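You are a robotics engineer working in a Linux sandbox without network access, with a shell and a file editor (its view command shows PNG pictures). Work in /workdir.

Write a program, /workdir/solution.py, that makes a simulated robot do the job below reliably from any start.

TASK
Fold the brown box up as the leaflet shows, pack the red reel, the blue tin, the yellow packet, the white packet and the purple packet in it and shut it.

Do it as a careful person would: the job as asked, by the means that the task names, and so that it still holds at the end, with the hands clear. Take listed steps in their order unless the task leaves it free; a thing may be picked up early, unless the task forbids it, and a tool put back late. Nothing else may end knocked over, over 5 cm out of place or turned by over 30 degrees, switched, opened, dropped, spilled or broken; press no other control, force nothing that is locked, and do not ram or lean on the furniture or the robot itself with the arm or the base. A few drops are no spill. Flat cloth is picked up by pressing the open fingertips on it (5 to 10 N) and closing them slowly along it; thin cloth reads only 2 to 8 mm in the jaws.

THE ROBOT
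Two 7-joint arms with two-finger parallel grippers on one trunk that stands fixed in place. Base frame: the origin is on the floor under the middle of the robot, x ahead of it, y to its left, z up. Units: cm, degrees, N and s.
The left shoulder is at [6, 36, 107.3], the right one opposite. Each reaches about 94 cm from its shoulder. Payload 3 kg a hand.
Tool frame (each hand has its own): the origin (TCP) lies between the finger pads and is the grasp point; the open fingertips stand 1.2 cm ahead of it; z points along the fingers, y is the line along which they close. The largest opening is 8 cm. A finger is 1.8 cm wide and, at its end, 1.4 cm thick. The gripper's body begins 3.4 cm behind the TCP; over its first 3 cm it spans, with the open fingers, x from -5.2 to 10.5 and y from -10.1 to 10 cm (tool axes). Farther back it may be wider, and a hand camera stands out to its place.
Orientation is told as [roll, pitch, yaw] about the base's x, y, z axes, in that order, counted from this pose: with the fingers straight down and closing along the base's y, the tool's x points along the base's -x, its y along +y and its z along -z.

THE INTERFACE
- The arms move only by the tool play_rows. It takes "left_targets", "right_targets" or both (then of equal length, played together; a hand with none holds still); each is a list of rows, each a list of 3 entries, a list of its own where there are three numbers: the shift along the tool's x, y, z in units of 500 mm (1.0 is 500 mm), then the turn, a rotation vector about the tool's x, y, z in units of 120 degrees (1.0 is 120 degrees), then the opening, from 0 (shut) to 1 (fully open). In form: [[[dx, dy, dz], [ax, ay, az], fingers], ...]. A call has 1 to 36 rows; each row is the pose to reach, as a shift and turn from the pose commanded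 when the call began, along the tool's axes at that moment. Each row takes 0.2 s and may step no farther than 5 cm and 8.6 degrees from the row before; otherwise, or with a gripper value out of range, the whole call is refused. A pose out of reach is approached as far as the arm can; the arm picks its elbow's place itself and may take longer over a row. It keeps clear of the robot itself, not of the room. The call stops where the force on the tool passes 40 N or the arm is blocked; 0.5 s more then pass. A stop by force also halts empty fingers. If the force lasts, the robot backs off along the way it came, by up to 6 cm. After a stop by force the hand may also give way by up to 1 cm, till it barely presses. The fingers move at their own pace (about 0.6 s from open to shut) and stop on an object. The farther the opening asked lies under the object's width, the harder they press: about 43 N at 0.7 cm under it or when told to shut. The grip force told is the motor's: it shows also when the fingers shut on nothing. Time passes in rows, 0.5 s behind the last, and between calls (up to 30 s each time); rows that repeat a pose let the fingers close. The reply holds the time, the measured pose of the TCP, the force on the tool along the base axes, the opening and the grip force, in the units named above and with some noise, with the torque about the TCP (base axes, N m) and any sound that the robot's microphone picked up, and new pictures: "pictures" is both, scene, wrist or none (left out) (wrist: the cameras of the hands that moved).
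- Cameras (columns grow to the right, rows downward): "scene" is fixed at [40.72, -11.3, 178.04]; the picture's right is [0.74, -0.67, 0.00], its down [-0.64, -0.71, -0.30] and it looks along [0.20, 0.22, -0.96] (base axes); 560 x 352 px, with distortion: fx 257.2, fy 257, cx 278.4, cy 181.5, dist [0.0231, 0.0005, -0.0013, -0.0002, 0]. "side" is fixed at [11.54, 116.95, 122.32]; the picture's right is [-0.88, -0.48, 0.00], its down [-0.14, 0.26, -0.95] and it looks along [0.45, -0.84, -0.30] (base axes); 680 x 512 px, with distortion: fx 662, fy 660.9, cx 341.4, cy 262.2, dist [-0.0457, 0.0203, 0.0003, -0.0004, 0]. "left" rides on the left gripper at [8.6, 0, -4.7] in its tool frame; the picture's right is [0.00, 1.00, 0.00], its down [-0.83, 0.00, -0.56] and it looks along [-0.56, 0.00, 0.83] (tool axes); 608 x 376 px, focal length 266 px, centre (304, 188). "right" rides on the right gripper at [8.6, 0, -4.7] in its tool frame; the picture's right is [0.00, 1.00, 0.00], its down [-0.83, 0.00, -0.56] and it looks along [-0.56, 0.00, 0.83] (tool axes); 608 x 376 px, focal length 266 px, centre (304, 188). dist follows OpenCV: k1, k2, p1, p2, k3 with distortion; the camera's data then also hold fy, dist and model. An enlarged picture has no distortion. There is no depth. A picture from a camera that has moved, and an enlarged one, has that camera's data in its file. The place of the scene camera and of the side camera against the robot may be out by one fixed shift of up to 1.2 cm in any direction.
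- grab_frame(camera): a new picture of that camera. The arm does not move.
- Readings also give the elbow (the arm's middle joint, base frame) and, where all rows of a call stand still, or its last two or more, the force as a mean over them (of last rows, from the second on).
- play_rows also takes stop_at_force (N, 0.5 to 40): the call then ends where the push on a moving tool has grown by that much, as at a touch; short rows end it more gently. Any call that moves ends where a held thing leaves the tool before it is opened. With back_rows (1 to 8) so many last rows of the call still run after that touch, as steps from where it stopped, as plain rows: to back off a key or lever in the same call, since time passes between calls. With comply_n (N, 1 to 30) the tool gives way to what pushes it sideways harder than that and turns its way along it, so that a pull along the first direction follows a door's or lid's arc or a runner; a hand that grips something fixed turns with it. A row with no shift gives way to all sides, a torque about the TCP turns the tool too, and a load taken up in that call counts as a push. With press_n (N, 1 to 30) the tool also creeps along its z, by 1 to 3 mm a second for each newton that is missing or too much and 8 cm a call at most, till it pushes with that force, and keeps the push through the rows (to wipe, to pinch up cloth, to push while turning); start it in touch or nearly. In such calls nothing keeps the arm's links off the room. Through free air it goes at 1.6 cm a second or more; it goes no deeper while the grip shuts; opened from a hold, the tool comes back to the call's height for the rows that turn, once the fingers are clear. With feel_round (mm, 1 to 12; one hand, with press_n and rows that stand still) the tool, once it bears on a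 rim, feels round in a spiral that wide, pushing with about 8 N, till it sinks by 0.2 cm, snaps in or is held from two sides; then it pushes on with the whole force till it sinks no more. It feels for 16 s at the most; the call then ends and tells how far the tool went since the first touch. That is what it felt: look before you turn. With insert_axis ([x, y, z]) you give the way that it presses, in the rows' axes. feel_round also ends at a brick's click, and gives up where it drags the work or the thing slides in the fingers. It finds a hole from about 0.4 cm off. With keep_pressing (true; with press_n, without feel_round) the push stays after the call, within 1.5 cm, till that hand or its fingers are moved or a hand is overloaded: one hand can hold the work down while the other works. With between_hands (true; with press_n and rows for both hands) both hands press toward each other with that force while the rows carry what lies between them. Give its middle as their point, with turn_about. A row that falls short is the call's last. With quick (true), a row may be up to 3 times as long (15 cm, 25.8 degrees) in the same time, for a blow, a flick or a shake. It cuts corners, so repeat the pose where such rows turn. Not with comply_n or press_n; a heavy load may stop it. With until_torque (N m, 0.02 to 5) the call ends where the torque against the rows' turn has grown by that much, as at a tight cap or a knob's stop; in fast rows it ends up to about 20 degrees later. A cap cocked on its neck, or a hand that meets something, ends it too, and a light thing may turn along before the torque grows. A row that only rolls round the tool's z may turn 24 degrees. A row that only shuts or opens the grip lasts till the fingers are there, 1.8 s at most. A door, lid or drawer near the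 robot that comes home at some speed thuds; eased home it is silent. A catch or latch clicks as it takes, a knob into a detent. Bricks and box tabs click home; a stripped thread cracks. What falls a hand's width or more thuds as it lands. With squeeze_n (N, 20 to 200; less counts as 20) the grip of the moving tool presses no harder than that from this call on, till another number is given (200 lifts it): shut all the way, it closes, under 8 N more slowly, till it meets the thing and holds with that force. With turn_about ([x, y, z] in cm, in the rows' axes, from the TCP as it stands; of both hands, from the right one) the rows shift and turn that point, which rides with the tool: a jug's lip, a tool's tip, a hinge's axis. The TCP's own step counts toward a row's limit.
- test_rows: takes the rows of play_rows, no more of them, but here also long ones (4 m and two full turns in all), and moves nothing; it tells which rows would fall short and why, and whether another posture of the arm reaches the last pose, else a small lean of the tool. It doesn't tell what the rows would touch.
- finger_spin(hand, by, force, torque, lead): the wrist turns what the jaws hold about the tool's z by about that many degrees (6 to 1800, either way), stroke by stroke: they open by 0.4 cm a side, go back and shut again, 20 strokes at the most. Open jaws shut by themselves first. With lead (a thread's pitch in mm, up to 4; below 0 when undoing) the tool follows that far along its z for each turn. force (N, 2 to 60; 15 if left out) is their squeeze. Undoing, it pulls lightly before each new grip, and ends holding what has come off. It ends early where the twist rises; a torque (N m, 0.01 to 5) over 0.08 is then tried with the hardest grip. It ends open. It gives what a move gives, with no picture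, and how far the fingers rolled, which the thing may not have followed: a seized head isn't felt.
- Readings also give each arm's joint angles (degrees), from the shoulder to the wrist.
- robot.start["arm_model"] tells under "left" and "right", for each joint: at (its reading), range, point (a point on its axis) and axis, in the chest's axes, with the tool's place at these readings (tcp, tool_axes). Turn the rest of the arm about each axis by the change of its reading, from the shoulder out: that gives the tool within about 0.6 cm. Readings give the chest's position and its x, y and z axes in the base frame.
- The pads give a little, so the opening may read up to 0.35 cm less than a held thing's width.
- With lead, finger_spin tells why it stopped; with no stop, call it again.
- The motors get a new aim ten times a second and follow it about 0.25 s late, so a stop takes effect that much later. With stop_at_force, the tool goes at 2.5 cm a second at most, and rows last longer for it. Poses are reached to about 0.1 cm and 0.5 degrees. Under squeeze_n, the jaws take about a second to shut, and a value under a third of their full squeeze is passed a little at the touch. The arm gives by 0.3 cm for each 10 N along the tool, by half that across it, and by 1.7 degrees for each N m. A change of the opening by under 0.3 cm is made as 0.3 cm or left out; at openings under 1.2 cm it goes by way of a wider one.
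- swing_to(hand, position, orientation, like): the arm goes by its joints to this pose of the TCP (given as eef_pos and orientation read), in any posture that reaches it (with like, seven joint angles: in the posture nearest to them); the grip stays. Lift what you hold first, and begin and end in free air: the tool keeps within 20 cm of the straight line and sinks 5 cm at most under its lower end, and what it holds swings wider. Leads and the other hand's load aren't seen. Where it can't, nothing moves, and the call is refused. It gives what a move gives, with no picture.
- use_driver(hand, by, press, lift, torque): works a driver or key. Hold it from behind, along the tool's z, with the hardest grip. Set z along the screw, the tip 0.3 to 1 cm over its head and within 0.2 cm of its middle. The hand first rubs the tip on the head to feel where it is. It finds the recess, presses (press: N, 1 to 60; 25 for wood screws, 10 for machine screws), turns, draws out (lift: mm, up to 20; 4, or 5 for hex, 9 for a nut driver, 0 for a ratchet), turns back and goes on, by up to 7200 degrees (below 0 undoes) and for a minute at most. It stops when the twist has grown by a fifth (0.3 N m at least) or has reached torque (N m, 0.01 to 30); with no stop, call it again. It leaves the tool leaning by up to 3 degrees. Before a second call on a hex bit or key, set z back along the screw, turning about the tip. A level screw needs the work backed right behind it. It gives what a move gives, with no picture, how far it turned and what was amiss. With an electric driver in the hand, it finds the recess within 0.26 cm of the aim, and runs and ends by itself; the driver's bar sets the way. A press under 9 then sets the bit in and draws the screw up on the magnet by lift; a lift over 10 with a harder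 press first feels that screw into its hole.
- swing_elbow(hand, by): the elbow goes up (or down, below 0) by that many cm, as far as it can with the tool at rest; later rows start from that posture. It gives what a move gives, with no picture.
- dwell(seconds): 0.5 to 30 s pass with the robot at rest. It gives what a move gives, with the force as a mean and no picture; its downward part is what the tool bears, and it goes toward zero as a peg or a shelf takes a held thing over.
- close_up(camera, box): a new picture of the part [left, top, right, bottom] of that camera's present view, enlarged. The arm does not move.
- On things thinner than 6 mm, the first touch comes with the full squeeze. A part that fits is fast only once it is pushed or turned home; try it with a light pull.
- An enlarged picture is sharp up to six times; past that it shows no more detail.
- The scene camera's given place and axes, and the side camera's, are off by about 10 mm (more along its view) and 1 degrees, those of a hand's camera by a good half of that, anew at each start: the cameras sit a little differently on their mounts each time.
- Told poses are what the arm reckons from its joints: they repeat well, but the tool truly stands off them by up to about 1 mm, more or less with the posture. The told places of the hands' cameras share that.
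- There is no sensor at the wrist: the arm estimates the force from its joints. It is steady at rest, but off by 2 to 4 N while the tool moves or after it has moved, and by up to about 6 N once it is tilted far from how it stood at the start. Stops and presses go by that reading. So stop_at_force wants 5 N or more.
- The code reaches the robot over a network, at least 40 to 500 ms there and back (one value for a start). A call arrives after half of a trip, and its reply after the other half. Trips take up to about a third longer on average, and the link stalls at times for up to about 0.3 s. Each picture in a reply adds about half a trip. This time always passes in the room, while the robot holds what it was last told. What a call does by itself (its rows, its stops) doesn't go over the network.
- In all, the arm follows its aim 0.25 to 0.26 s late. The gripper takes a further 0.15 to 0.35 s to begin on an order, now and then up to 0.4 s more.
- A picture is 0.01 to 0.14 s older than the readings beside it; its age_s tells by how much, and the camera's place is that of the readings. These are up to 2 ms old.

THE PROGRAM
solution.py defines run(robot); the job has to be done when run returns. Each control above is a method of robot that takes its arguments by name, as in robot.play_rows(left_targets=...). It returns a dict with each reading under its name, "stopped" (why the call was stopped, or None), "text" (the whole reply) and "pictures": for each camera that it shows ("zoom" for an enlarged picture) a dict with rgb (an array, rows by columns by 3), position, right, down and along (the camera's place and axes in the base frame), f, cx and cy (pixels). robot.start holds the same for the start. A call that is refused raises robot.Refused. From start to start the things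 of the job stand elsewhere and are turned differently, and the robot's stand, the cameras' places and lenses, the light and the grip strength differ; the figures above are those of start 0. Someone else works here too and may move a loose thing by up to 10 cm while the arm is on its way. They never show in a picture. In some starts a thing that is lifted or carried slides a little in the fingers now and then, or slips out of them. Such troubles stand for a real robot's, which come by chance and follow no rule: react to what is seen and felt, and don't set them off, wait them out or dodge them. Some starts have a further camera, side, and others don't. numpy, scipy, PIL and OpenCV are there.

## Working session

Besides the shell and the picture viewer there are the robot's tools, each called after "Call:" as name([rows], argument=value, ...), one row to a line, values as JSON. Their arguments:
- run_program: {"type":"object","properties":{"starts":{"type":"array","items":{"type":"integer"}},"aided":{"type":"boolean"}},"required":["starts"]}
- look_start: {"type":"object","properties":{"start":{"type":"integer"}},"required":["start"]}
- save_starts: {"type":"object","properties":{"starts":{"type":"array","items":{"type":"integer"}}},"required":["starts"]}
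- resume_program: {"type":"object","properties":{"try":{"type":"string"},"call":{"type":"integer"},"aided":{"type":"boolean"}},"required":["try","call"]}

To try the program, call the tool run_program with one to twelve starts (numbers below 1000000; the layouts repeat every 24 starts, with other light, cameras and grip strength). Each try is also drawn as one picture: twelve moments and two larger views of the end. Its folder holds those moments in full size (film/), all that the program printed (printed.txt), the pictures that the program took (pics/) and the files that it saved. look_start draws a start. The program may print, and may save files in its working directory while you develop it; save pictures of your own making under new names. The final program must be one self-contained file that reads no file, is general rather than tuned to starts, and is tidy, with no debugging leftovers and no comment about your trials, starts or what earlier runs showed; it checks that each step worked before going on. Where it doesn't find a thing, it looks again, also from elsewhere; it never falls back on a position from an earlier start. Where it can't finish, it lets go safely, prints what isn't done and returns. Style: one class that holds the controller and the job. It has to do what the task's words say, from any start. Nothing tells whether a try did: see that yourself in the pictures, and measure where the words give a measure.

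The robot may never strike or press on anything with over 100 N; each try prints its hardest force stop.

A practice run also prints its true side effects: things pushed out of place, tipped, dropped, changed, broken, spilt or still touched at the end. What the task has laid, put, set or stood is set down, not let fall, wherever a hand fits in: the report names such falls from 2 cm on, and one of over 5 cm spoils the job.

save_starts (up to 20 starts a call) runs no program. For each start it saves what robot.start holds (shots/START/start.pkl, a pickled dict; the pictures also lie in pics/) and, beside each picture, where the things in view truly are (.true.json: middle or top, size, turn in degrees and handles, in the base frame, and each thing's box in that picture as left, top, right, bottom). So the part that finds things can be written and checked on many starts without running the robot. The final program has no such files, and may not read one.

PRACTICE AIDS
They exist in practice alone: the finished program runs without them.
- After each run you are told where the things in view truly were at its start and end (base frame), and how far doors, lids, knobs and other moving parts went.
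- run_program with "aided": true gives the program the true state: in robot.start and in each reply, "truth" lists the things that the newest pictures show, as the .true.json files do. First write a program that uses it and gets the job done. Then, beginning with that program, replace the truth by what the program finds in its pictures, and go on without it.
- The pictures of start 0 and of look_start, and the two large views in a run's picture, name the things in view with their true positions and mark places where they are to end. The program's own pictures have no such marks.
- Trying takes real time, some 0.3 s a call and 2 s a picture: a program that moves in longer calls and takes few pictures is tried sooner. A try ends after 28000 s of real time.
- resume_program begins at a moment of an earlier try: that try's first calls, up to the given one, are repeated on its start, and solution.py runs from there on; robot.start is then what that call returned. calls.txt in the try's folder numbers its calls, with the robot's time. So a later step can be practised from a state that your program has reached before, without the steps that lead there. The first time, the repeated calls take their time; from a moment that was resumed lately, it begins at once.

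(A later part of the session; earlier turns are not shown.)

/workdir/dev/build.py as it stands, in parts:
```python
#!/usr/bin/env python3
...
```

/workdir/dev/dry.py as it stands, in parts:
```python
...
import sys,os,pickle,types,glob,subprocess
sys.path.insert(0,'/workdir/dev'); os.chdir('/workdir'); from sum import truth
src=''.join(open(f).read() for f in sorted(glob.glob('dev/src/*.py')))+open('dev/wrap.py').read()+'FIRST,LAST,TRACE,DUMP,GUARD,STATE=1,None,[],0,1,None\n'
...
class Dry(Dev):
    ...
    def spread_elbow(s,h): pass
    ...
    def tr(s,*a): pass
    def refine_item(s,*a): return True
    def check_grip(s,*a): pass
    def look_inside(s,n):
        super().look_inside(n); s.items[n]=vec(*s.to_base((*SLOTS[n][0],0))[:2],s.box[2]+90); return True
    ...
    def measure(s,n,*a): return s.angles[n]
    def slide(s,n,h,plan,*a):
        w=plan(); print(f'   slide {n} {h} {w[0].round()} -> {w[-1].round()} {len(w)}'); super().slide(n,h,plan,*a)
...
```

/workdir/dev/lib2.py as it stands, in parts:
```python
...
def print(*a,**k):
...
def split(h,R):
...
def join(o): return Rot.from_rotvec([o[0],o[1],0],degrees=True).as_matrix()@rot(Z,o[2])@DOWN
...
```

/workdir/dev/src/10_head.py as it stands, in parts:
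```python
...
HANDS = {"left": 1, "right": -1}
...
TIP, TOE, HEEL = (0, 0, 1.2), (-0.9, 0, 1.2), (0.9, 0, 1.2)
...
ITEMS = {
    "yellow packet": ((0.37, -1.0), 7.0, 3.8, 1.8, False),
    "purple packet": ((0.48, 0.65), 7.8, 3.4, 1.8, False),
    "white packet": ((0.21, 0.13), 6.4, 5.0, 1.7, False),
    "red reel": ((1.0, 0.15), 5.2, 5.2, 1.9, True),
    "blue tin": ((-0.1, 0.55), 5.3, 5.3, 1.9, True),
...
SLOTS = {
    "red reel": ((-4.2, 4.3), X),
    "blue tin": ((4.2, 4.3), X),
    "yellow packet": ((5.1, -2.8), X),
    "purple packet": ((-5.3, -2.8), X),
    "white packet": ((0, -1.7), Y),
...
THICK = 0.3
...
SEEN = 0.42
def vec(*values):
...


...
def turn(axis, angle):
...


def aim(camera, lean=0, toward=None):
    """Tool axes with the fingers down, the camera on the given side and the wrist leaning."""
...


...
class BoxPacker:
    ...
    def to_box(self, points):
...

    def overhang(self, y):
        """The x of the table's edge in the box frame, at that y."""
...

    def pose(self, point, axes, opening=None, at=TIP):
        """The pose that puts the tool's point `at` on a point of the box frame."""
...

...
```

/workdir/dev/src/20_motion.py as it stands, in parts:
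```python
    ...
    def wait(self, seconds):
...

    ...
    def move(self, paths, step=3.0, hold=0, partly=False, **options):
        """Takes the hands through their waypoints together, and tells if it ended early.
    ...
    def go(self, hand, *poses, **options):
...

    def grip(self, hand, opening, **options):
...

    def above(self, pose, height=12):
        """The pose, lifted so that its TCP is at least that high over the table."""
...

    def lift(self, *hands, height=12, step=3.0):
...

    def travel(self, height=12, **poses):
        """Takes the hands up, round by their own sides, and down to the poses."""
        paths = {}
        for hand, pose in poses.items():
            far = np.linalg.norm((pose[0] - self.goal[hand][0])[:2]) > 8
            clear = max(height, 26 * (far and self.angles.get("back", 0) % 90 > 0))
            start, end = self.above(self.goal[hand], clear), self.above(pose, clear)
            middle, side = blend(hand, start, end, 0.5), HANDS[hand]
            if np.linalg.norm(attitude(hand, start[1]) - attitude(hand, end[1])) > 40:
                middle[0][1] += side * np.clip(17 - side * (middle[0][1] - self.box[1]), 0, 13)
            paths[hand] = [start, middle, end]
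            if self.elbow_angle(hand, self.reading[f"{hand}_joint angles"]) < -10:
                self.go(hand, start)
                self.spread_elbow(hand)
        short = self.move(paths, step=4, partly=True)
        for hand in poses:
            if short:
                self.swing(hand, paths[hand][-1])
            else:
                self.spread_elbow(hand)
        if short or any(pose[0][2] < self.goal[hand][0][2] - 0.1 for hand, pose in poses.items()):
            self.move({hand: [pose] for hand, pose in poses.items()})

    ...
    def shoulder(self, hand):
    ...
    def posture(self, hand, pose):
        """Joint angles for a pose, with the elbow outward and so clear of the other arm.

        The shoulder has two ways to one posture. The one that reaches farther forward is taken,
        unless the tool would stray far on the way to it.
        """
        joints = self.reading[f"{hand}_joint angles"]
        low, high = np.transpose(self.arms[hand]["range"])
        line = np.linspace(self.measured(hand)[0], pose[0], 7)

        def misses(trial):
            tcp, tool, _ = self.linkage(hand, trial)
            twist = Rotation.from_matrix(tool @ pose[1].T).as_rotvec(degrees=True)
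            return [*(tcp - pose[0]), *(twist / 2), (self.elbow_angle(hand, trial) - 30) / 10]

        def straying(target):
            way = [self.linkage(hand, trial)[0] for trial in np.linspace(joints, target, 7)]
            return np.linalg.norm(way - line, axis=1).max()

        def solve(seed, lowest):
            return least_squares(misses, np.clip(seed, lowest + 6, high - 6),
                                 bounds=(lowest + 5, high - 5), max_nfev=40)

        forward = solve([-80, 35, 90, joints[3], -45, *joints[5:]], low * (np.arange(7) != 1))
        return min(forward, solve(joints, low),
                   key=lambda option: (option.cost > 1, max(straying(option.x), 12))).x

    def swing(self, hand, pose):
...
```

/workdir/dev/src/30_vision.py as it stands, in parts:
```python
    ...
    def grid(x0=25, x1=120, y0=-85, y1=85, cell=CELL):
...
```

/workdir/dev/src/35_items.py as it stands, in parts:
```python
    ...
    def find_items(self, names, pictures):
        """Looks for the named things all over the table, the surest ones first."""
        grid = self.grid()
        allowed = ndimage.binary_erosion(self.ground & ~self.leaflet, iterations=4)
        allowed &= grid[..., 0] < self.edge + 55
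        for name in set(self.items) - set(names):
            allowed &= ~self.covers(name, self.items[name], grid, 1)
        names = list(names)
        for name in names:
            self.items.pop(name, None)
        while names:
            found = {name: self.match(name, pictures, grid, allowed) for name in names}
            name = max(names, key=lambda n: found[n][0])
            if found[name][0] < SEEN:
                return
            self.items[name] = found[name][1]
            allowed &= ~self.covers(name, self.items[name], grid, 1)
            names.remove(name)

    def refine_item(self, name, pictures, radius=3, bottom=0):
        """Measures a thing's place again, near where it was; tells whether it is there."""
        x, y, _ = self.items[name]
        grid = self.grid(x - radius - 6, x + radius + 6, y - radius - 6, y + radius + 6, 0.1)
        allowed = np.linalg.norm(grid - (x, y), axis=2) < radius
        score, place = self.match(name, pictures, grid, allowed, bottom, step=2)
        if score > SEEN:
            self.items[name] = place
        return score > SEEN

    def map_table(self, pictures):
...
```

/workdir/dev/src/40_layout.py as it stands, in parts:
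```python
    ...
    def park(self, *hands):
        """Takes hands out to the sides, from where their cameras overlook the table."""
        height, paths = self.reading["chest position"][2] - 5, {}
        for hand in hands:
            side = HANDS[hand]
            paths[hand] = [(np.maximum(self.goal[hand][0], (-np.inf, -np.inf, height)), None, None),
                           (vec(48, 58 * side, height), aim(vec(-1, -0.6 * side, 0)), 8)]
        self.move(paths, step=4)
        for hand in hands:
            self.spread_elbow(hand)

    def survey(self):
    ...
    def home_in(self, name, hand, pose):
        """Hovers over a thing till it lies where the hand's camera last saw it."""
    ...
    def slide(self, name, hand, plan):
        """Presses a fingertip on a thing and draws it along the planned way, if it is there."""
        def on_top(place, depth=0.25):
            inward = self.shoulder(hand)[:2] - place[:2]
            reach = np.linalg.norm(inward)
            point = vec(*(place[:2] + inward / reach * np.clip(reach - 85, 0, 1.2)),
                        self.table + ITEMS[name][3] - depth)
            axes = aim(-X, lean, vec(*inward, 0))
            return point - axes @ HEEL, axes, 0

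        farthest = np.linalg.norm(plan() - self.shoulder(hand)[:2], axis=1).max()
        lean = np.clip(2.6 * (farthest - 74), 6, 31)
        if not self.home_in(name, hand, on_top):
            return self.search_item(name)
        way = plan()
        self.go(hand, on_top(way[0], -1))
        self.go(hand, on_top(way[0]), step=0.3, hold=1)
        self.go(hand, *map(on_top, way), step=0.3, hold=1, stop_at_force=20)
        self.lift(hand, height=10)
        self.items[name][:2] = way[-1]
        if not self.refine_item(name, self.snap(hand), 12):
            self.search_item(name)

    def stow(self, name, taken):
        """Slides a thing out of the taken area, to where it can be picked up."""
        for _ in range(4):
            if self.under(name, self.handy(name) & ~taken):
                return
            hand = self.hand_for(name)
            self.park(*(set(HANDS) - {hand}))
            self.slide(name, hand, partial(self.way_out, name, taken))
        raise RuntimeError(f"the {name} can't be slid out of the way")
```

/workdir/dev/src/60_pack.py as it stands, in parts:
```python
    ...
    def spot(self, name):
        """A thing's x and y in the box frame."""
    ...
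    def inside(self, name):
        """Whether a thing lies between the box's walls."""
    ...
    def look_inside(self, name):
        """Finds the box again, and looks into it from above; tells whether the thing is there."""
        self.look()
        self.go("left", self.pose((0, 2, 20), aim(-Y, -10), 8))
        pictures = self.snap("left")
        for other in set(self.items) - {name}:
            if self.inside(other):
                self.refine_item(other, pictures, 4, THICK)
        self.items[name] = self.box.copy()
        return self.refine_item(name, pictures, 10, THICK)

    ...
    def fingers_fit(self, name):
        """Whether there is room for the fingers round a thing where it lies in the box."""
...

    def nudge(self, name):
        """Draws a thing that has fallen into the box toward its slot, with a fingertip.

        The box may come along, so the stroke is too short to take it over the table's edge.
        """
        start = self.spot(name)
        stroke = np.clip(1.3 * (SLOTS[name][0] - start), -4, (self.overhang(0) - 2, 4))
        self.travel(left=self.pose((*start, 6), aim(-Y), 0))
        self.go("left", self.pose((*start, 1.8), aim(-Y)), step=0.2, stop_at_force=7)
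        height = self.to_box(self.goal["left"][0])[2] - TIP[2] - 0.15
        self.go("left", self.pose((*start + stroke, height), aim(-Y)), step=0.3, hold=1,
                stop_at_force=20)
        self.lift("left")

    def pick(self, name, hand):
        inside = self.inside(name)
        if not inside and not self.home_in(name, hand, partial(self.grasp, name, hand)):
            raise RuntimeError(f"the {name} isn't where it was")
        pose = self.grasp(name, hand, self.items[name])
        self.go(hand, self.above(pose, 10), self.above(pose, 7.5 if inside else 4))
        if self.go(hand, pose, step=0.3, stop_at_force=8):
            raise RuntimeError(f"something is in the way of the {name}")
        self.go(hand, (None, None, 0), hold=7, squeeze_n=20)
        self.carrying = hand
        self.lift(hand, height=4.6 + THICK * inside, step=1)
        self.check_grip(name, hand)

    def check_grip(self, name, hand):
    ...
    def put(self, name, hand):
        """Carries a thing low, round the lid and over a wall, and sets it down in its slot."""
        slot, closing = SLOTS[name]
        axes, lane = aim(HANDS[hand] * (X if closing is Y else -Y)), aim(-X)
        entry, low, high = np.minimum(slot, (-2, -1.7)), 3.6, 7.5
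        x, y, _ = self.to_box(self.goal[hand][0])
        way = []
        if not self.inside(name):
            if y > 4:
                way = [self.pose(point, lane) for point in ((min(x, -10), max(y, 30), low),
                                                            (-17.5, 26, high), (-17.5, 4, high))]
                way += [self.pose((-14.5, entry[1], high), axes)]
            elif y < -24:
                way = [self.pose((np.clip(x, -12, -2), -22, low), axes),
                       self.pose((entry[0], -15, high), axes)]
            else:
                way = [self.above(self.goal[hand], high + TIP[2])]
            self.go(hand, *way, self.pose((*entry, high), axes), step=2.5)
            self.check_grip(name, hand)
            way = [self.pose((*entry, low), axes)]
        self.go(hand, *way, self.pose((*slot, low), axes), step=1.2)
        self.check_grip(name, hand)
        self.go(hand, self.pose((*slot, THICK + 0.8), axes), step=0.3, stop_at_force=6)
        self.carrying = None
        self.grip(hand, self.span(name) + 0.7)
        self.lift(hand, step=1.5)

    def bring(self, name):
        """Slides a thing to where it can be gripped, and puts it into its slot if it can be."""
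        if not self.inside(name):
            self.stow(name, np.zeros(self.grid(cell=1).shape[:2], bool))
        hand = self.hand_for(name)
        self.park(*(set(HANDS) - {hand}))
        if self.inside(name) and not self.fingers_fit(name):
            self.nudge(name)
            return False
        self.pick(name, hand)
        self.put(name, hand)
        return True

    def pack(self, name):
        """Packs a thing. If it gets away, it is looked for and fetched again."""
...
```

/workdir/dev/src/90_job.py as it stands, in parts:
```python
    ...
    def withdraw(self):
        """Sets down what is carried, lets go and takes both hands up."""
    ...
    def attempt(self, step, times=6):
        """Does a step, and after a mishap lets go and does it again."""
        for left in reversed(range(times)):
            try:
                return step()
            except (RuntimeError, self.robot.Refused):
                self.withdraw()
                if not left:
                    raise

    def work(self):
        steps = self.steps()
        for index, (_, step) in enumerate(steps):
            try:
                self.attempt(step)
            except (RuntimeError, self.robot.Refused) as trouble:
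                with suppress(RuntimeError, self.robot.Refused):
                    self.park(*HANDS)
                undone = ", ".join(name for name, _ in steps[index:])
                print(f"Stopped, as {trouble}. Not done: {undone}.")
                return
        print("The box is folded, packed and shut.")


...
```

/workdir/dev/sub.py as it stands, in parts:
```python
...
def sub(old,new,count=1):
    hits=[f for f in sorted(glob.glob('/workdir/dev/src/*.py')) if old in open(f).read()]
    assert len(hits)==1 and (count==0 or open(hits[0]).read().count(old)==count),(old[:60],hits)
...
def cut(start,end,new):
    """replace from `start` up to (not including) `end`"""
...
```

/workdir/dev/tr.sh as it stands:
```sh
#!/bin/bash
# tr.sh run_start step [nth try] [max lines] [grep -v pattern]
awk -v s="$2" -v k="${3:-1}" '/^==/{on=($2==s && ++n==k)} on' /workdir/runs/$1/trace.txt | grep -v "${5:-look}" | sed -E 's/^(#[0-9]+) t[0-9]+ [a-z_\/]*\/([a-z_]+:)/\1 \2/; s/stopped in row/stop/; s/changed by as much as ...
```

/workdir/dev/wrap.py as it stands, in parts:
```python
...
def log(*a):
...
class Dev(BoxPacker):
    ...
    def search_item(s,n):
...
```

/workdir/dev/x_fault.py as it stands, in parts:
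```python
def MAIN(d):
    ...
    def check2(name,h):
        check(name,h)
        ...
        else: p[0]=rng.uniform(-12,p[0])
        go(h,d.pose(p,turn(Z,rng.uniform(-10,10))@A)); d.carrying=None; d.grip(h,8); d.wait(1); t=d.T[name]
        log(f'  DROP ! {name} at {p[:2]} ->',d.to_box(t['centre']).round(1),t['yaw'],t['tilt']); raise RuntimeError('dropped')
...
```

```bash
cd /workdir && for s in 60 63 64; do echo "--- $s"; sed -n '/== 13/,$p' runs/078_start$s/log.txt | grep -v " look \|home_in.*True\|as much as was" | awk '!(/look_inside/ && seen[$3 $6 $7]++)' | sed -E 's/look_inside/in/; s/ packet//; s/ +/ /g' | cut -c1-150 | head -48; done
```

```text
--- 60
== 13 pack the red reel (call 286, t 766)
 #306 in red reel True [54.84 -2.28 0. ] [54.7, -2.1, 75.2] 10.0 0 score 0.57 [-4.29 4.31]
== 14 pack the blue tin (call 306, t 816)
 #326 in blue tin True [46.35 -2.39 0. ] [46.3, -2.2, 75.2] 25.0 0 score 0.64 [4.21 4.39]
== 15 pack the yellow (call 326, t 867)
 DROP ! yellow at [ -2. -10.38] -> [ -2. -10.4 7.6] 87.0 0
 #338 WITHDRAW dropped ['pack', 'bring', 'put', 'check2']
 #338 t901 [50.5, 2.0, 74.1] -180.0 0 
 #349 in red reel True [54.94 -2.38 0. ] [54.7, -2.1, 75.2] 10.0 0 score 0.57 [-4.37 4.4 ]
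 #349 in yellow False [ 50.55 2.01 180.17] [52.5, 12.4, 81.6] 87.0 0 score 0.24 [0. 0.]
 search yellow
 found [55.5 19.25 90. ] [52.5, 12.4, 81.6]
 #362 slide yellow True [53.93 22.58 86. ] [53.8, 22.7, 74.9] -94.0 180
 #382 in red reel True [54.84 -2.38 0. ] [54.7, -2.1, 75.2] 10.0 0 score 0.57 [-4.28 4.4 ]
 #382 in yellow True [45.44 4.71 92. ] [45.4, 4.8, 75.2] -90.0 180 score 0.78 [ 5.09 -2.72]
== 16 pack the purple (call 382, t 991)
 DROP ! purple at [-6.64 -2.8 ] -> [-6.7 -2.8 1.2] -93.0 0
 #395 WITHDRAW dropped ['pack', 'bring', 'put', 'check2']
 #395 t1033 [50.5, 2.0, 74.1] -180.0 0 
 #406 in purple True [57.32 4.81 88. ] [57.2, 4.8, 75.2] -93.0 0 score 0.65 [-6.81 -2.77]
 #419 in yellow True [45.34 4.71 92. ] [45.3, 4.7, 75.2] -90.0 180 score 0.78 [ 5.11 -2.77]
 #419 in blue tin True [46.25 -2.39 0. ] [46.2, -2.2, 75.2] 26.0 0 score 0.61 [4.23 4.33]
 #419 in red reel True [54.84 -2.48 0. ] [54.6, -2.1, 75.2] 10.0 0 score 0.54 [-4.36 4.46]
 #419 in purple True [55.46 4.86 86. ] [55.3, 4.9, 75.2] -93.0 0 score 0.65 [-5.01 -2.88]
 #435 in purple True [56.02 4.76 88. ] [55.8, 4.9, 75.2] -90.0 0 score 0.65 [-5.51 -2.79]
== 17 pack the white (call 435, t 1125)
 DROP ! white at [-8.49 -1.7 ] -> [-8.4 -2.1 4.2] -90.0 64
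 #448 WITHDRAW dropped ['pack', 'bring', 'put', 'check2']
 #448 t1163 [50.5, 2.0, 74.1] -180.0 0 
 #459 in purple True [55.82 4.76 88. ] [55.8, 4.8, 75.2] -89.0 0 score 0.54 [-5.33 -2.79]
 #459 in white True [60.3 3.86 92. ] [58.9, 4.1, 78.2] -90.0 64 score 0.55 [-9.8 -1.88]
 #472 in purple True [55.62 4.66 88. ] [55.6, 4.7, 75.2] -90.0 0 score 0.55 [-5.09 -2.67]
 #472 in white True [60.33 3.68 92. ] [58.9, 3.9, 78.1] -90.0 63 score 0.57 [-9.8 -1.68]
 #485 in purple True [55.32 4.66 88. ] [55.3, 4.7, 75.2] -89.0 0 score 0.55 [-4.86 -2.62]
 #485 in red reel True [54.74 -2.38 0. ] [54.6, -2.1, 75.2] 10.0 0 score 0.52 [-4.25 4.41]
 #485 in white True [60.17 3.82 92. ] [58.7, 4.0, 78.0] -90.0 60 score 0.57 [-9.71 -1.75]
 #498 in purple True [53.52 4.56 88. ] [53.4, 4.6, 75.2] -90.0 0 score 0.56 [-2.97 -2.55]
 #498 in white True [58.06 3.9 88. ] [57.8, 3.9, 75.1] -90.0 0 score 0.68 [-7.51 -1.86]
 #511 in yellow True [44.24 4.41 92. ] [44.2, 4.5, 75.2] -89.0 180 score 0.78 [ 5.21 -2.71]
 #511 in purple True [52.32 4.26 88. ] [52.3, 4.4, 75.2] -90.0 0 score 0.56 [-2.87 -2.49]
 #511 in blue tin True [45.15 -2.69 0. ] [45.2, -2.4, 75.2] 26.0 0 score 0.61 [4.37 4.4 ]
 #511 in red reel True [53.74 -2.68 0. ] [53.6, -2.3, 75.2] 10.0 0 score 0.51 [-4.22 4.46]
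 #511 in white True [56.87 3.54 88. ] [56.6, 3.7, 75.1] -90.0 0 score 0.67 [-7.42 -1.73]
 #524 in yellow True [43.74 4.31 92. ] [43.7, 4.3, 75.2] -89.0 180 score 0.78 [ 5.17 -2.74]
 #524 in purple True [51.72 4.16 88. ] [51.7, 4.2, 75.2] -89.0 0 score 0.56 [-2.81 -2.51]
 #524 in blue tin True [44.65 -2.79 0. ] [44.7, -2.6, 75.2] 26.0 0 score 0.61 [4.34 4.37]
 #524 in red reel True [53.24 -2.78 0. ] [53.1, -2.4, 75.2] 10.0 0 score 0.51 [-4.25 4.45]
 #524 in white True [56.24 3.52 88. ] [55.9, 3.6, 75.1] -89.0 0 score 0.67 [-7.32 -1.82]
--- 63
== 13 pack the red reel (call 287, t 783)
 DROP ! red reel at [-4.2 -3.78] -> [-3.5 -3.4 1.2] -153.0 0
 #299 WITHDRAW dropped ['pack', 'bring', 'put', 'check2']
 #299 t817 [50.8, 2.1, 74.1] 179.0 0 BaWa=39
 #310 in red reel True [54.4 5.57 0. ] [54.3, 5.5, 75.2] -153.0 0 score 0.66 [-3.54 -3.56]
 #326 in red reel True [55.09 -2.49 0. ] [55.0, -2.4, 75.2] -153.0 0 score 0.58 [-4.37 4.53]
== 14 pack the blue tin (call 326, t 876)
 #346 in blue tin True [46.5 -2.31 0. ] [46.5, -2.1, 75.2] -116.0 0 score 0.70 [4.23 4.47]
== 15 pack the yellow (call 346, t 927)
 #366 in yellow True [45.68 4.81 88. ] [45.6, 4.9, 75.2] -91.0 0 score 0.76 [ 5.14 -2.62]
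== 16 pack the purple (call 366, t 980)
 #376 ! pack/bring/put: stopped in row 35 (right hand): the held thing left the tool
 #376 WITHDRAW the thing slipped out of the fingers ['pack', 'bring', 'put', 'go2', 'go', 'move']
 #376 t1013 [50.8, 2.1, 74.1] 179.0 0 
 #387 in yellow True [45.68 4.71 92. ] [45.6, 4.9, 75.2] -91.0 0 score 0.76 [ 5.16 -2.52]
 #387 in purple False [ 50.81 2.11 179.18] [66.3, -28.0, 74.9] -1.0 0 score 0.30 [0. 0.]
 search purple
 found [ 66.25 -28. 0. ] [66.3, -28.0, 74.9]
 #400 slide purple True [ 68.02 -30.23 178. ] [68.0, -30.2, 74.9] -1.0 0
 DROP ! purple at [-6.45 -2.8 ] -> [-6.5 -2.8 1.2] 100.0 0
 #412 WITHDRAW dropped ['pack', 'bring', 'put', 'check2']
 #412 t1092 [50.8, 2.1, 74.1] 179.0 0 
 #423 in red reel True [55.09 -2.59 0. ] [54.9, -2.4, 75.2] -154.0 0 score 0.57 [-4.37 4.54]
 #423 in blue tin True [46.4 -2.31 0. ] [46.4, -2.1, 75.2] -116.0 0 score 0.67 [4.33 4.47]
 #423 in purple True [ 57.43 4.75 100. ] [57.3, 4.8, 75.2] 100.0 0 score 0.67 [-6.53 -2.85]
 #436 in yellow True [45.08 4.61 88. ] [45.1, 4.8, 75.2] -91.0 0 score 0.76 [ 5.21 -2.51]
 #436 in red reel True [54.49 -2.59 0. ] [54.4, -2.5, 75.2] -153.0 0 score 0.59 [-4.32 4.52]
 #436 in blue tin True [45.9 -2.41 0. ] [45.9, -2.2, 75.2] -116.0 0 score 0.67 [4.27 4.49]
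 #436 in purple True [ 56.75 4.7 100. ] [56.6, 4.7, 75.2] 100.0 0 score 0.67 [-6.45 -2.81]
 #449 in yellow True [45.08 4.71 92. ] [45.0, 4.8, 75.2] -91.0 0 score 0.76 [ 5.16 -2.66]
 #449 in purple True [ 55.5 4.86 100. ] [55.3, 4.9, 75.2] 100.0 0 score 0.67 [-5.25 -2.99]
 #452 WITHDRAW something is in the way of the purple ['pack', 'bring', 'pick']
 #452 t1193 [50.2, 2.0, 74.1] 179.0 0 
 #463 in yellow True [45.48 4.81 90. ] [45.5, 4.9, 75.2] -92.0 0 score 0.76 [ 5.29 -2.55]
 #463 in red reel True [54.79 -2.49 0. ] [54.7, -2.4, 75.2] -154.0 0 score 0.56 [-4.23 4.48]
 #463 in blue tin True [46.2 -2.21 0. ] [46.2, -2.1, 75.2] -116.0 0 score 0.67 [4.37 4.44]
 #463 in purple True [ 55.89 4.9 100. ] [55.8, 4.9, 75.2] 100.0 0 score 0.67 [-5.12 -2.95]
 #479 in red reel True [54.89 -2.59 0. ] [54.7, -2.4, 75.2] -154.0 0 score 0.56 [-4.32 4.55]
 #479 in purple True [56.11 4.78 88. ] [56.0, 4.8, 75.2] 88.0 0 score 0.66 [-5.32 -2.86]
== 17 pack the white (call 479, t 1253)
 DROP ! white at [-10.13 -1.7 ] -> [-10.1 -1.7 6.3] -90.0 1
 #493 WITHDRAW dropped ['pack', 'bring', 'put', 'check2']
 #493 t1293 [50.6, 2.1, 74.1] 178.0 0 
 #504 in red reel True [54.79 -2.59 0. ] [54.7, -2.4, 75.2] -154.0 0 score 0.55 [-4.29 4.58]
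 #504 in blue tin True [46.2 -2.31 0. ] [46.2, -2.1, 75.2] -116.0 0 score 0.67 [4.31 4.56]
 #504 in white False [ 50.65 2.11 178.28] [60.9, 3.5, 80.3] -90.0 1 score 0.33 [0. 0.]
 search white
 found [62. 2.25 90. ] [60.9, 3.5, 80.3]
--- 64
== 13 pack the red reel (call 296, t 854)
 DROP ! red reel at [-4.2 -8.14] -> [-4. -8.2 6.6] 107.0 1
 #308 WITHDRAW dropped ['pack', 'bring', 'put', 'check2']
 #308 t891 [50.4, 1.8, 74.1] 180.0 0 BaWa=39
 #319 in red reel True [56.04 9.85 0. ] [54.5, 10.0, 80.6] 107.0 1 score 0.48 [-5.57 -8.12]
 #322 force 39 in pack/bring/nudge/travel
 #323 ! pack/bring/nudge: stopped in row 2 (left hand): passed its limit at 46 N 
 #335 in red reel False [ 50.02 1.71 181.2 ] [53.1, 7.2, 76.9] -179.0 90 score 0.41 [0. 0.]
 search red reel
 #355 WITHDRAW the red reel is nowhere to be seen ['attempt', 'f', 'pack', 'search_item', 'search_item']
 #355 t979 [50.0, 1.8, 74.1] -179.0 0 
== 13 pack the red reel (call 359, t 988)
 #366 in red reel False [ 50.03 1.73 181.22] [53.1, 7.2, 76.9] -179.0 90 score 0.42 [0. 0.]
 search red reel
 #387 WITHDRAW the red reel is nowhere to be seen ['attempt', 'f', 'pack', 'search_item', 'search_item']
 #387 t1034 [50.0, 1.8, 74.1] -179.0 0 
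== 13 pack the red reel (call 391, t 1042)
 #398 in red reel False [ 50. 1.71 181.2 ] [53.1, 7.2, 76.9] -179.0 90 score 0.42 [0. 0.]
 search red reel
 #419 WITHDRAW the red reel is nowhere to be seen ['attempt', 'f', 'pack', 'search_item', 'search_item']
 #419 t1089 [50.0, 1.8, 74.1] -179.0 0 
== 13 pack the red reel (call 423, t 1098)
 #430 in red reel False [ 50.04 1.71 181.26] [53.1, 7.2, 76.9] -179.0 90 score 0.42 [0. 0.]
 search red reel
 #451 WITHDRAW the red reel is nowhere to be seen ['attempt', 'f', 'pack', 'search_item', 'search_item']
 #451 t1144 [50.0, 1.8, 74.1] -179.0 0 
== 13 pack the red reel (call 455, t 1152)
 search red reel
 #483 WITHDRAW the red reel is nowhere to be seen ['attempt', 'f', 'pack', 'search_item', 'search_item']
 #483 t1200 [50.0, 1.8, 74.1] -179.0 0 
== 13 pack the red reel (call 487, t 1208)
 search red reel
 #515 WITHDRAW the red reel is nowhere to be seen ['attempt', 'f', 'pack', 'search_item', 'search_item']
 #515 t1254 [50.0, 1.8, 74.1] -179.0 0 
END call 521 t 1272
```

```bash
cd /workdir && W=130 dev/tr.sh 078_start63 16 1 200 | grep -A14 "^#45[0-2] \|^#464 " | grep -v "travel\|swing\|park" | head -24; echo; W=130 dev/tr.sh 078_start60 16 1 200 | grep -A9 "^#420 "; W=200 dev/tr.sh 078_start63 17 1 100 | tail -6; tail -3 runs/078_start61/trace.txt | cut -c1-200; cat runs/07[78]_start*/swings.txt | awk '$1>9' | sed -E 's/#[0-9]+ //' | awk '{k=$4" "$5; n[k]++; if($1>m[k])m[k]=$1; if(!(k in l)||$1<l[k])l[k]=$1} END{for(k in n) print n[k],l[k],m[k],k}' | sort -k3 -rn | head -20
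```

```text
#451 pick:1309 L(-5.2,-3.0,6.3) F-1,-1,0 w4.4 e48 
#452 pick:1310 L(-5.2,-3.0,2.1) F0,-2,2 w4.4 e48  ! stop 17 (left hand): touch
#453 grip:1398 L(-5.2,-3.0,2.1) F-1,-2,1 w5.4 e48 B50.6,2.1,74.1,178,0 
#454 lift:1399 L(-5.3,-3.0,10.8) F0,0,-3 w5.4 e47 
#455 grip:1398 R(1.1,60.0,27.1) F0,0,-1 w8.0 e35 
#456 lift:1399 R(1.1,60.0,27.1) F0,0,-1 w8.0 e35 
#465 pick:1309 L(-5.1,-2.9,6.3) F-2,-3,0 w4.5 e47 
#466 pick:1310 L(-5.1,-3.0,1.2) F0,-2,0 w4.5 e48 
#467 pick:1312 L(-5.1,-3.0,1.2) F0,-2,0 w3.3 e48 
#468 lift:1314 L(-5.1,-3.0,3.6) F-2,0,-3 w3.3 e47 
#469 put:1342 L(-5.2,-2.8,3.6) F0,-1,-1 w3.3 e49 
#470 put:1344 L(-5.3,-2.8,1.1) F-1,-1,1 w3.3 e49 
#471 grip:1346 L(-5.3,-2.8,1.1) F0,-1,1 w4.1 e49 
#472 lift:1347 L(-5.2,-2.8,10.8) F-1,-1,-1 w4.1 e48 

#420 park:722 R(2.8,59.9,27.1) F0,0,0 w8.0 e30 
#421 pick:1309 L(-5.0,-2.9,6.3) F0,0,2 w4.3 e41 
#422 pick:1310 L(-5.0,-2.8,1.1) F-1,-1,2 w4.3 e42 
#423 pick:1312 L(-5.0,-2.9,1.1) F-1,-1,2 w3.2 e42 
#424 lift:1314 L(-5.1,-2.9,3.7) F0,-1,-1 w3.2 e41 
#425 put:1342 L(-5.3,-2.9,3.6) F0,-1,-1 w3.2 e41 
#426 put:1344 L(-5.3,-2.8,1.1) F-1,0,1 w3.2 e42 
#427 grip:1346 L(-5.3,-2.8,1.1) F-1,-1,2 w4.1 e42 B50.5,2.0,74.1,-180,0 
#428 lift:1347 L(-5.3,-2.9,10.8) F-1,0,0 w4.1 e40 
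#573 park:722 L(4.4,-55.8,27.0) F-2,-1,0 w8.0 e52 
#574 travel:324 R(-46.2,47.6,25.0) F0,-1,-2 w0.0 e18 q[-13, 69, 19, 30, -20, 52, -1]  ! right hand out of reach: row 17 (row 17: the arm is stretched; short b
#575 grip:1398 L(4.4,-55.8,27.0) F-1,-1,-2 w8.0 e52 
#576 lift:1399 L(4.4,-55.8,27.0) F-1,-1,-2 w8.0 e52 
#577 grip:1398 R(-46.2,47.6,25.0) F0,-1,-1 w1.0 e18 
#578 lift:1399 R(-46.2,47.6,25.0) F0,-1,-1 w1.0 e18 
#51 t89 withdraw/grip:1398 R(-3.9,22.1,10.9) F-4,-1,2 w3.0 e52 
#52 t90 withdraw/lift:1399 R(-3.9,22.1,10.9) F-4,-1,2 w3.0 e52 
#53 t92 park:722 L(-0.9,-7.6,17.4) F0,-1,-0 w3.0 e84 q[164, -83, -92, 73, -76, 84, -46] R(-3.9,22.2,20.6) F-3,3,-1 w3.0 e51 q[112, -51, -99, 117, -52, 61, -39]  ! left hand out of reach: row 3 (row 3:
11 10.3 91.9 r look/look/travel/spread_elbow
12 83.6 85.9 l clear_table/lay_out/drag/travel
1 68.3 68.3 l lay_out/drag/travel/spread_elbow
3 50.6 63.0 r survey/feel_table/travel/spread_elbow
3 31.4 33.2 l fold_wing/crease/travel/spread_elbow
1 25.5 25.5 l lay_out/stow/park/spread_elbow
6 24.5 24.7 r search_item/search_item/travel/spread_elbow
2 13.2 16.9 l slide/home_in/travel/spread_elbow
6 12.8 13.7 r survey/survey/park/spread_elbow
1 13.7 13.7 l crease/bend_far/travel/spread_elbow
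2 12.8 13.4 r park/spread_elbow
6 12.9 13.2 l survey/survey/park/spread_elbow
1 12.1 12.1 r lay_out/stow/park/spread_elbow
1 10.8 10.8 l look/look/travel/spread_elbow
2 9.2 9.3 l search_item/search_item/park/spread_elbow
```

View /workdir/runs/078_start64/film.png

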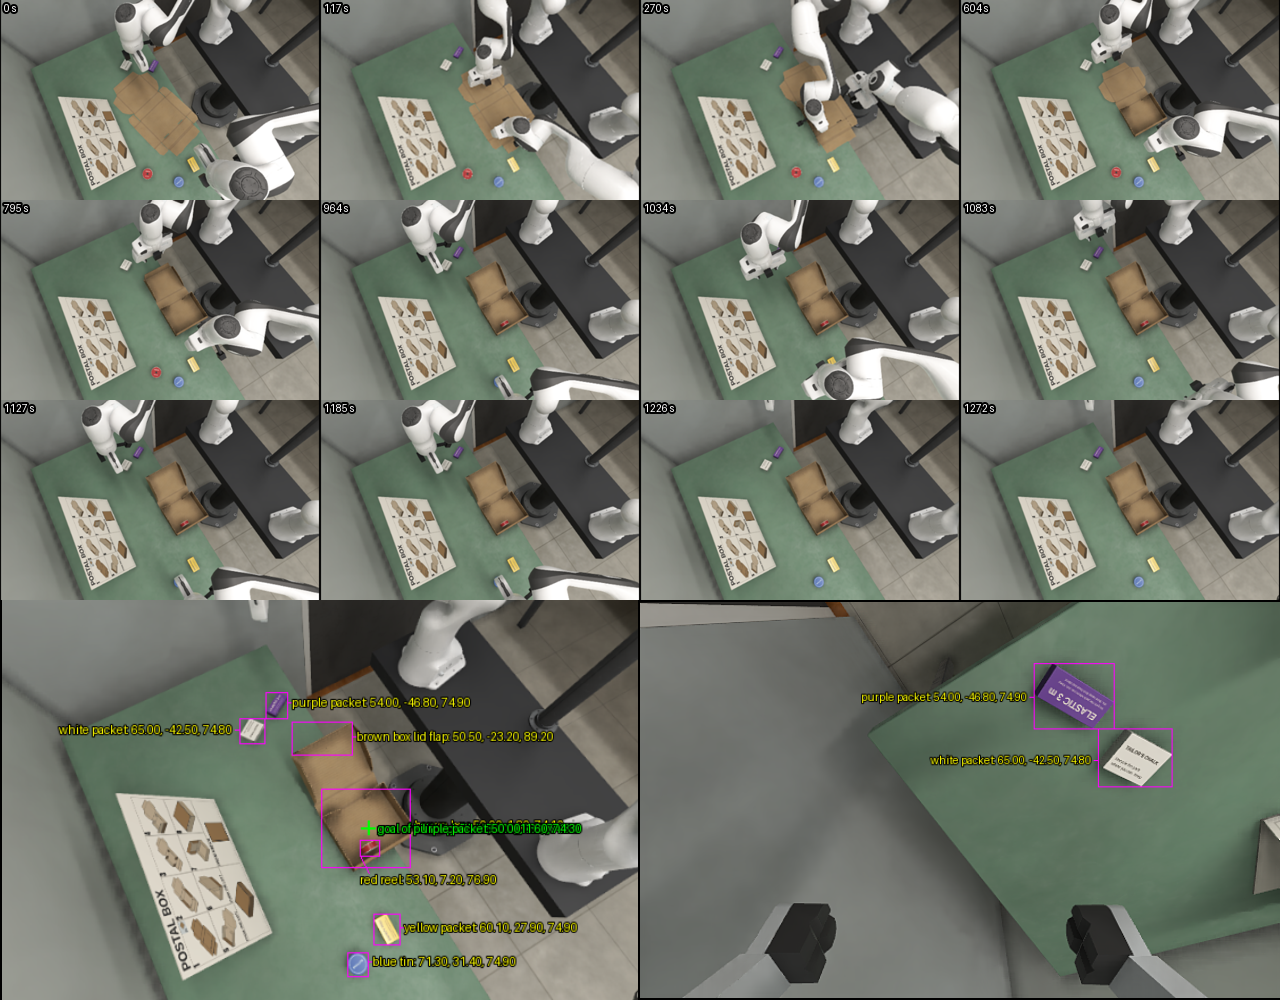

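```bash
cd /workdir
python3 - <<'E'
import sys; sys.path.insert(0,'/workdir/dev')
from sub import *
sub("max(straying(option.x), 12)","max(straying(option.x), 18)")
sub('''        self.move(paths, step=4)
        for hand in hands:
            self.spread_elbow(hand)
''','''        short = self.move(paths, step=4, partly=True)
        for hand in hands:
            if short:
                self.swing(hand, paths[hand][-1])
            self.spread_elbow(hand)
''')
sub('''                self.withdraw()
                if not left:
''','''                self.withdraw()
                with suppress(RuntimeError, self.robot.Refused):
                    self.park(*HANDS)
                if not left:
''')
sub('''                with suppress(RuntimeError, self.robot.Refused):
                    self.park(*HANDS)
                undone''','''                undone''')
sub('''        allowed &= grid[..., 0] < self.edge + 55
''','''        allowed &= np.min([np.linalg.norm(grid - self.shoulder(hand)[:2], axis=2)
                           for hand in HANDS], axis=0) < 93
''')
sub('''    def refine_item(self, name, pictures, radius=3, bottom=0):''','''    def refine_item(self, name, pictures, radius, bottom=0, least=SEEN):''')
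sub('''        if score > SEEN:
            self.items[name] = place
        return score > SEEN
''','''        if score > least:
            self.items[name] = place
        return score > least
''')
sub("return self.refine_item(name, pictures, 10, THICK)","return self.refine_item(name, pictures, 10, THICK, least=0.35)")
cut('        def on_top(place, depth=0.25):','        self.go(hand, on_top(way[0]), step=0.3, hold=1)','''        def on_top(place, depth=0.25):
            inward = self.shoulder(hand)[:2] - place[:2]
            reach = np.linalg.norm(inward)
            point = vec(*(place[:2] + inward / reach * np.clip(reach - 85, 0, 1.2)), top - depth)
            axes = aim(-X, lean, vec(*inward, 0))
            return point - axes @ HEEL, axes, 0

        farthest = np.linalg.norm(plan() - self.shoulder(hand)[:2], axis=1).max()
        top, lean = self.table + ITEMS[name][3], np.clip(2.6 * (farthest - 74), 6, 31)
        if not self.home_in(name, hand, on_top):
            return self.search_item(name)
        way = plan()
        self.go(hand, self.above(on_top(way[0]), 10))
        if self.go(hand, on_top(way[0], -1), step=0.5, stop_at_force=8):
            top += self.goal[hand][0][2] - on_top(way[0], 0.2)[0][2]
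''')
cut('    def nudge(self','    def pick(self','''    def settle(self, name):
        """Feels if a thing that fell into the box lies flat, and tells if it can be gripped.

        If not, a fingertip draws it toward its slot, or topples it toward the middle. The box may
        come along, so the stroke is too short to take it over the table's edge.
        """
        start = self.spot(name)
        self.travel(left=self.pose((*start, 9), aim(-Y), 0))
        self.go("left", self.pose((*start, 1.8), aim(-Y)), step=0.2, stop_at_force=7)
        top = self.to_box(self.goal["left"][0])[2] - TIP[2]
        ready = top < 2.6 and self.fingers_fit(name)
        if not ready:
            stroke = 1.3 * (SLOTS[name][0] - start) if top < 4.5 else 4 * np.sign(-start)
            end = start + np.clip(stroke, -4, (self.overhang(0) - 2, 4))
            self.go("left", self.pose((*end, top - 0.15), aim(-Y)), step=0.3, hold=1,
                    stop_at_force=20)
        self.lift("left", height=10)
        return ready

''')
sub('''        if self.inside(name) and not self.fingers_fit(name):
            self.nudge(name)
            return False
''','''        if self.inside(name) and not self.settle(name):
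            return False
''')
cut('        way = []\n','        self.check_grip(name, hand)\n        self.go(hand, self.pose((*slot, THICK + 0.8)','''        if y > 4 and not self.inside(name):
            way = [self.pose(point, lane) for point in ((min(x, -10), max(y, 30), low),
                                                        (-17.5, 26, high), (-17.5, 4, high))]
            way += [self.pose((-14.5, entry[1], high), axes)]
        elif y < -24:
            way = [self.pose((np.clip(x, -12, -2), -22, low), axes),
                   self.pose((entry[0], -15, high), axes)]
        else:
            way = [self.above(self.goal[hand], high + TIP[2])]
        self.go(hand, *way, self.pose((*entry, high), axes), step=2.5)
        self.check_grip(name, hand)
        self.go(hand, self.pose((*entry, low), axes), self.pose((*slot, low), axes), step=1.2)
''')
sub("self.lift(hand, height=4.6 + THICK * inside, step=1)","self.lift(hand, height=4.8, step=1)")
s=open('dev/dry.py').read().replace("def refine_item(s,*a)","def refine_item(s,*a,**k)"); open('dev/dry.py','w').write(s)
s=open('dev/x_fault.py').read()
s=s.replace("go(h,d.pose(p,turn(Z,rng.uniform(-10,10))@A)); d.carrying=None; d.grip(h,8); d.wait(1)","d.carrying=None; A=turn(Z,rng.uniform(-10,10))@A; v=np.array((0,1.,0) if h=='left' else (1.,0,0)); go(h,d.pose(p-3*v,A)); go(h,d.pose(p-2.9*v,A,8),d.pose(p+2*v,A,8),step=1); d.wait(1)")
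open('dev/x_fault.py','w').write(s)
E
python3 - <<'E'
import glob
s=''.join(open(f).read() for f in sorted(glob.glob('/workdir/dev/src/*.py')))
i=s.index('    def slide('); print(s[i:s.index('    def stow(')])
E
Q=1 python3 dev/dry.py 0 5 | grep -v "! " | tail -3
```

```text
    def slide(self, name, hand, plan):
        """Presses a fingertip on a thing and draws it along the planned way, if it is there."""
        def on_top(place, depth=0.25):
            inward = self.shoulder(hand)[:2] - place[:2]
            reach = np.linalg.norm(inward)
            point = vec(*(place[:2] + inward / reach * np.clip(reach - 85, 0, 1.2)), top - depth)
            axes = aim(-X, lean, vec(*inward, 0))
            return point - axes @ HEEL, axes, 0

        farthest = np.linalg.norm(plan() - self.shoulder(hand)[:2], axis=1).max()
        top, lean = self.table + ITEMS[name][3], np.clip(2.6 * (farthest - 74), 6, 31)
        if not self.home_in(name, hand, on_top):
            return self.search_item(name)
        way = plan()
        self.go(hand, self.above(on_top(way[0]), 10))
        if self.go(hand, on_top(way[0], -1), step=0.5, stop_at_force=8):
            top += self.goal[hand][0][2] - on_top(way[0], 0.2)[0][2]
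        self.go(hand, on_top(way[0]), step=0.3, hold=1)
        self.go(hand, *map(on_top, way), step=0.3, hold=1, stop_at_force=20)
        self.lift(hand, height=10)
        self.items[name][:2] = way[-1]
        if not self.refine_item(name, self.snap(hand), 12):
            self.search_item(name)


   #142 hands 0.6 apart, row 0/12 in roll_front/latch_front
   #143 hands 0.8 apart, row 0/6 in roll_front/latch_front
The box is folded, packed and shut.
```

```bash
cd /workdir && python3 dev/build.py extra=dev/x_fault.py; cat > dev/pk.sh <<'E'
#!/bin/bash
# pk.sh run_start [max]: the packing part of the log, short
sed -n '/== 13/,$p' /workdir/runs/$1/log.txt | awk '/^== /{split($0,a," "); cur=a[5]} /look_inside/&&$3!=cur{next} 1' | grep -v " look \|home_in.*True\|as much as was\|^  #[0-9]* t[0-9]*  \[\|search [a-z]\|^== " | sed -E 's/look_inside/in/; s/ packet//; s/\[.pack.*//; s/ +/ /g; s/(in [a-z]+( reel| tin)? [TF])[a-z]+ \[[^]]*\]/\1/' | cut -c1-110 | head -${2:-30}
E
chmod +x dev/pk.sh
```

```text
(no output)
```

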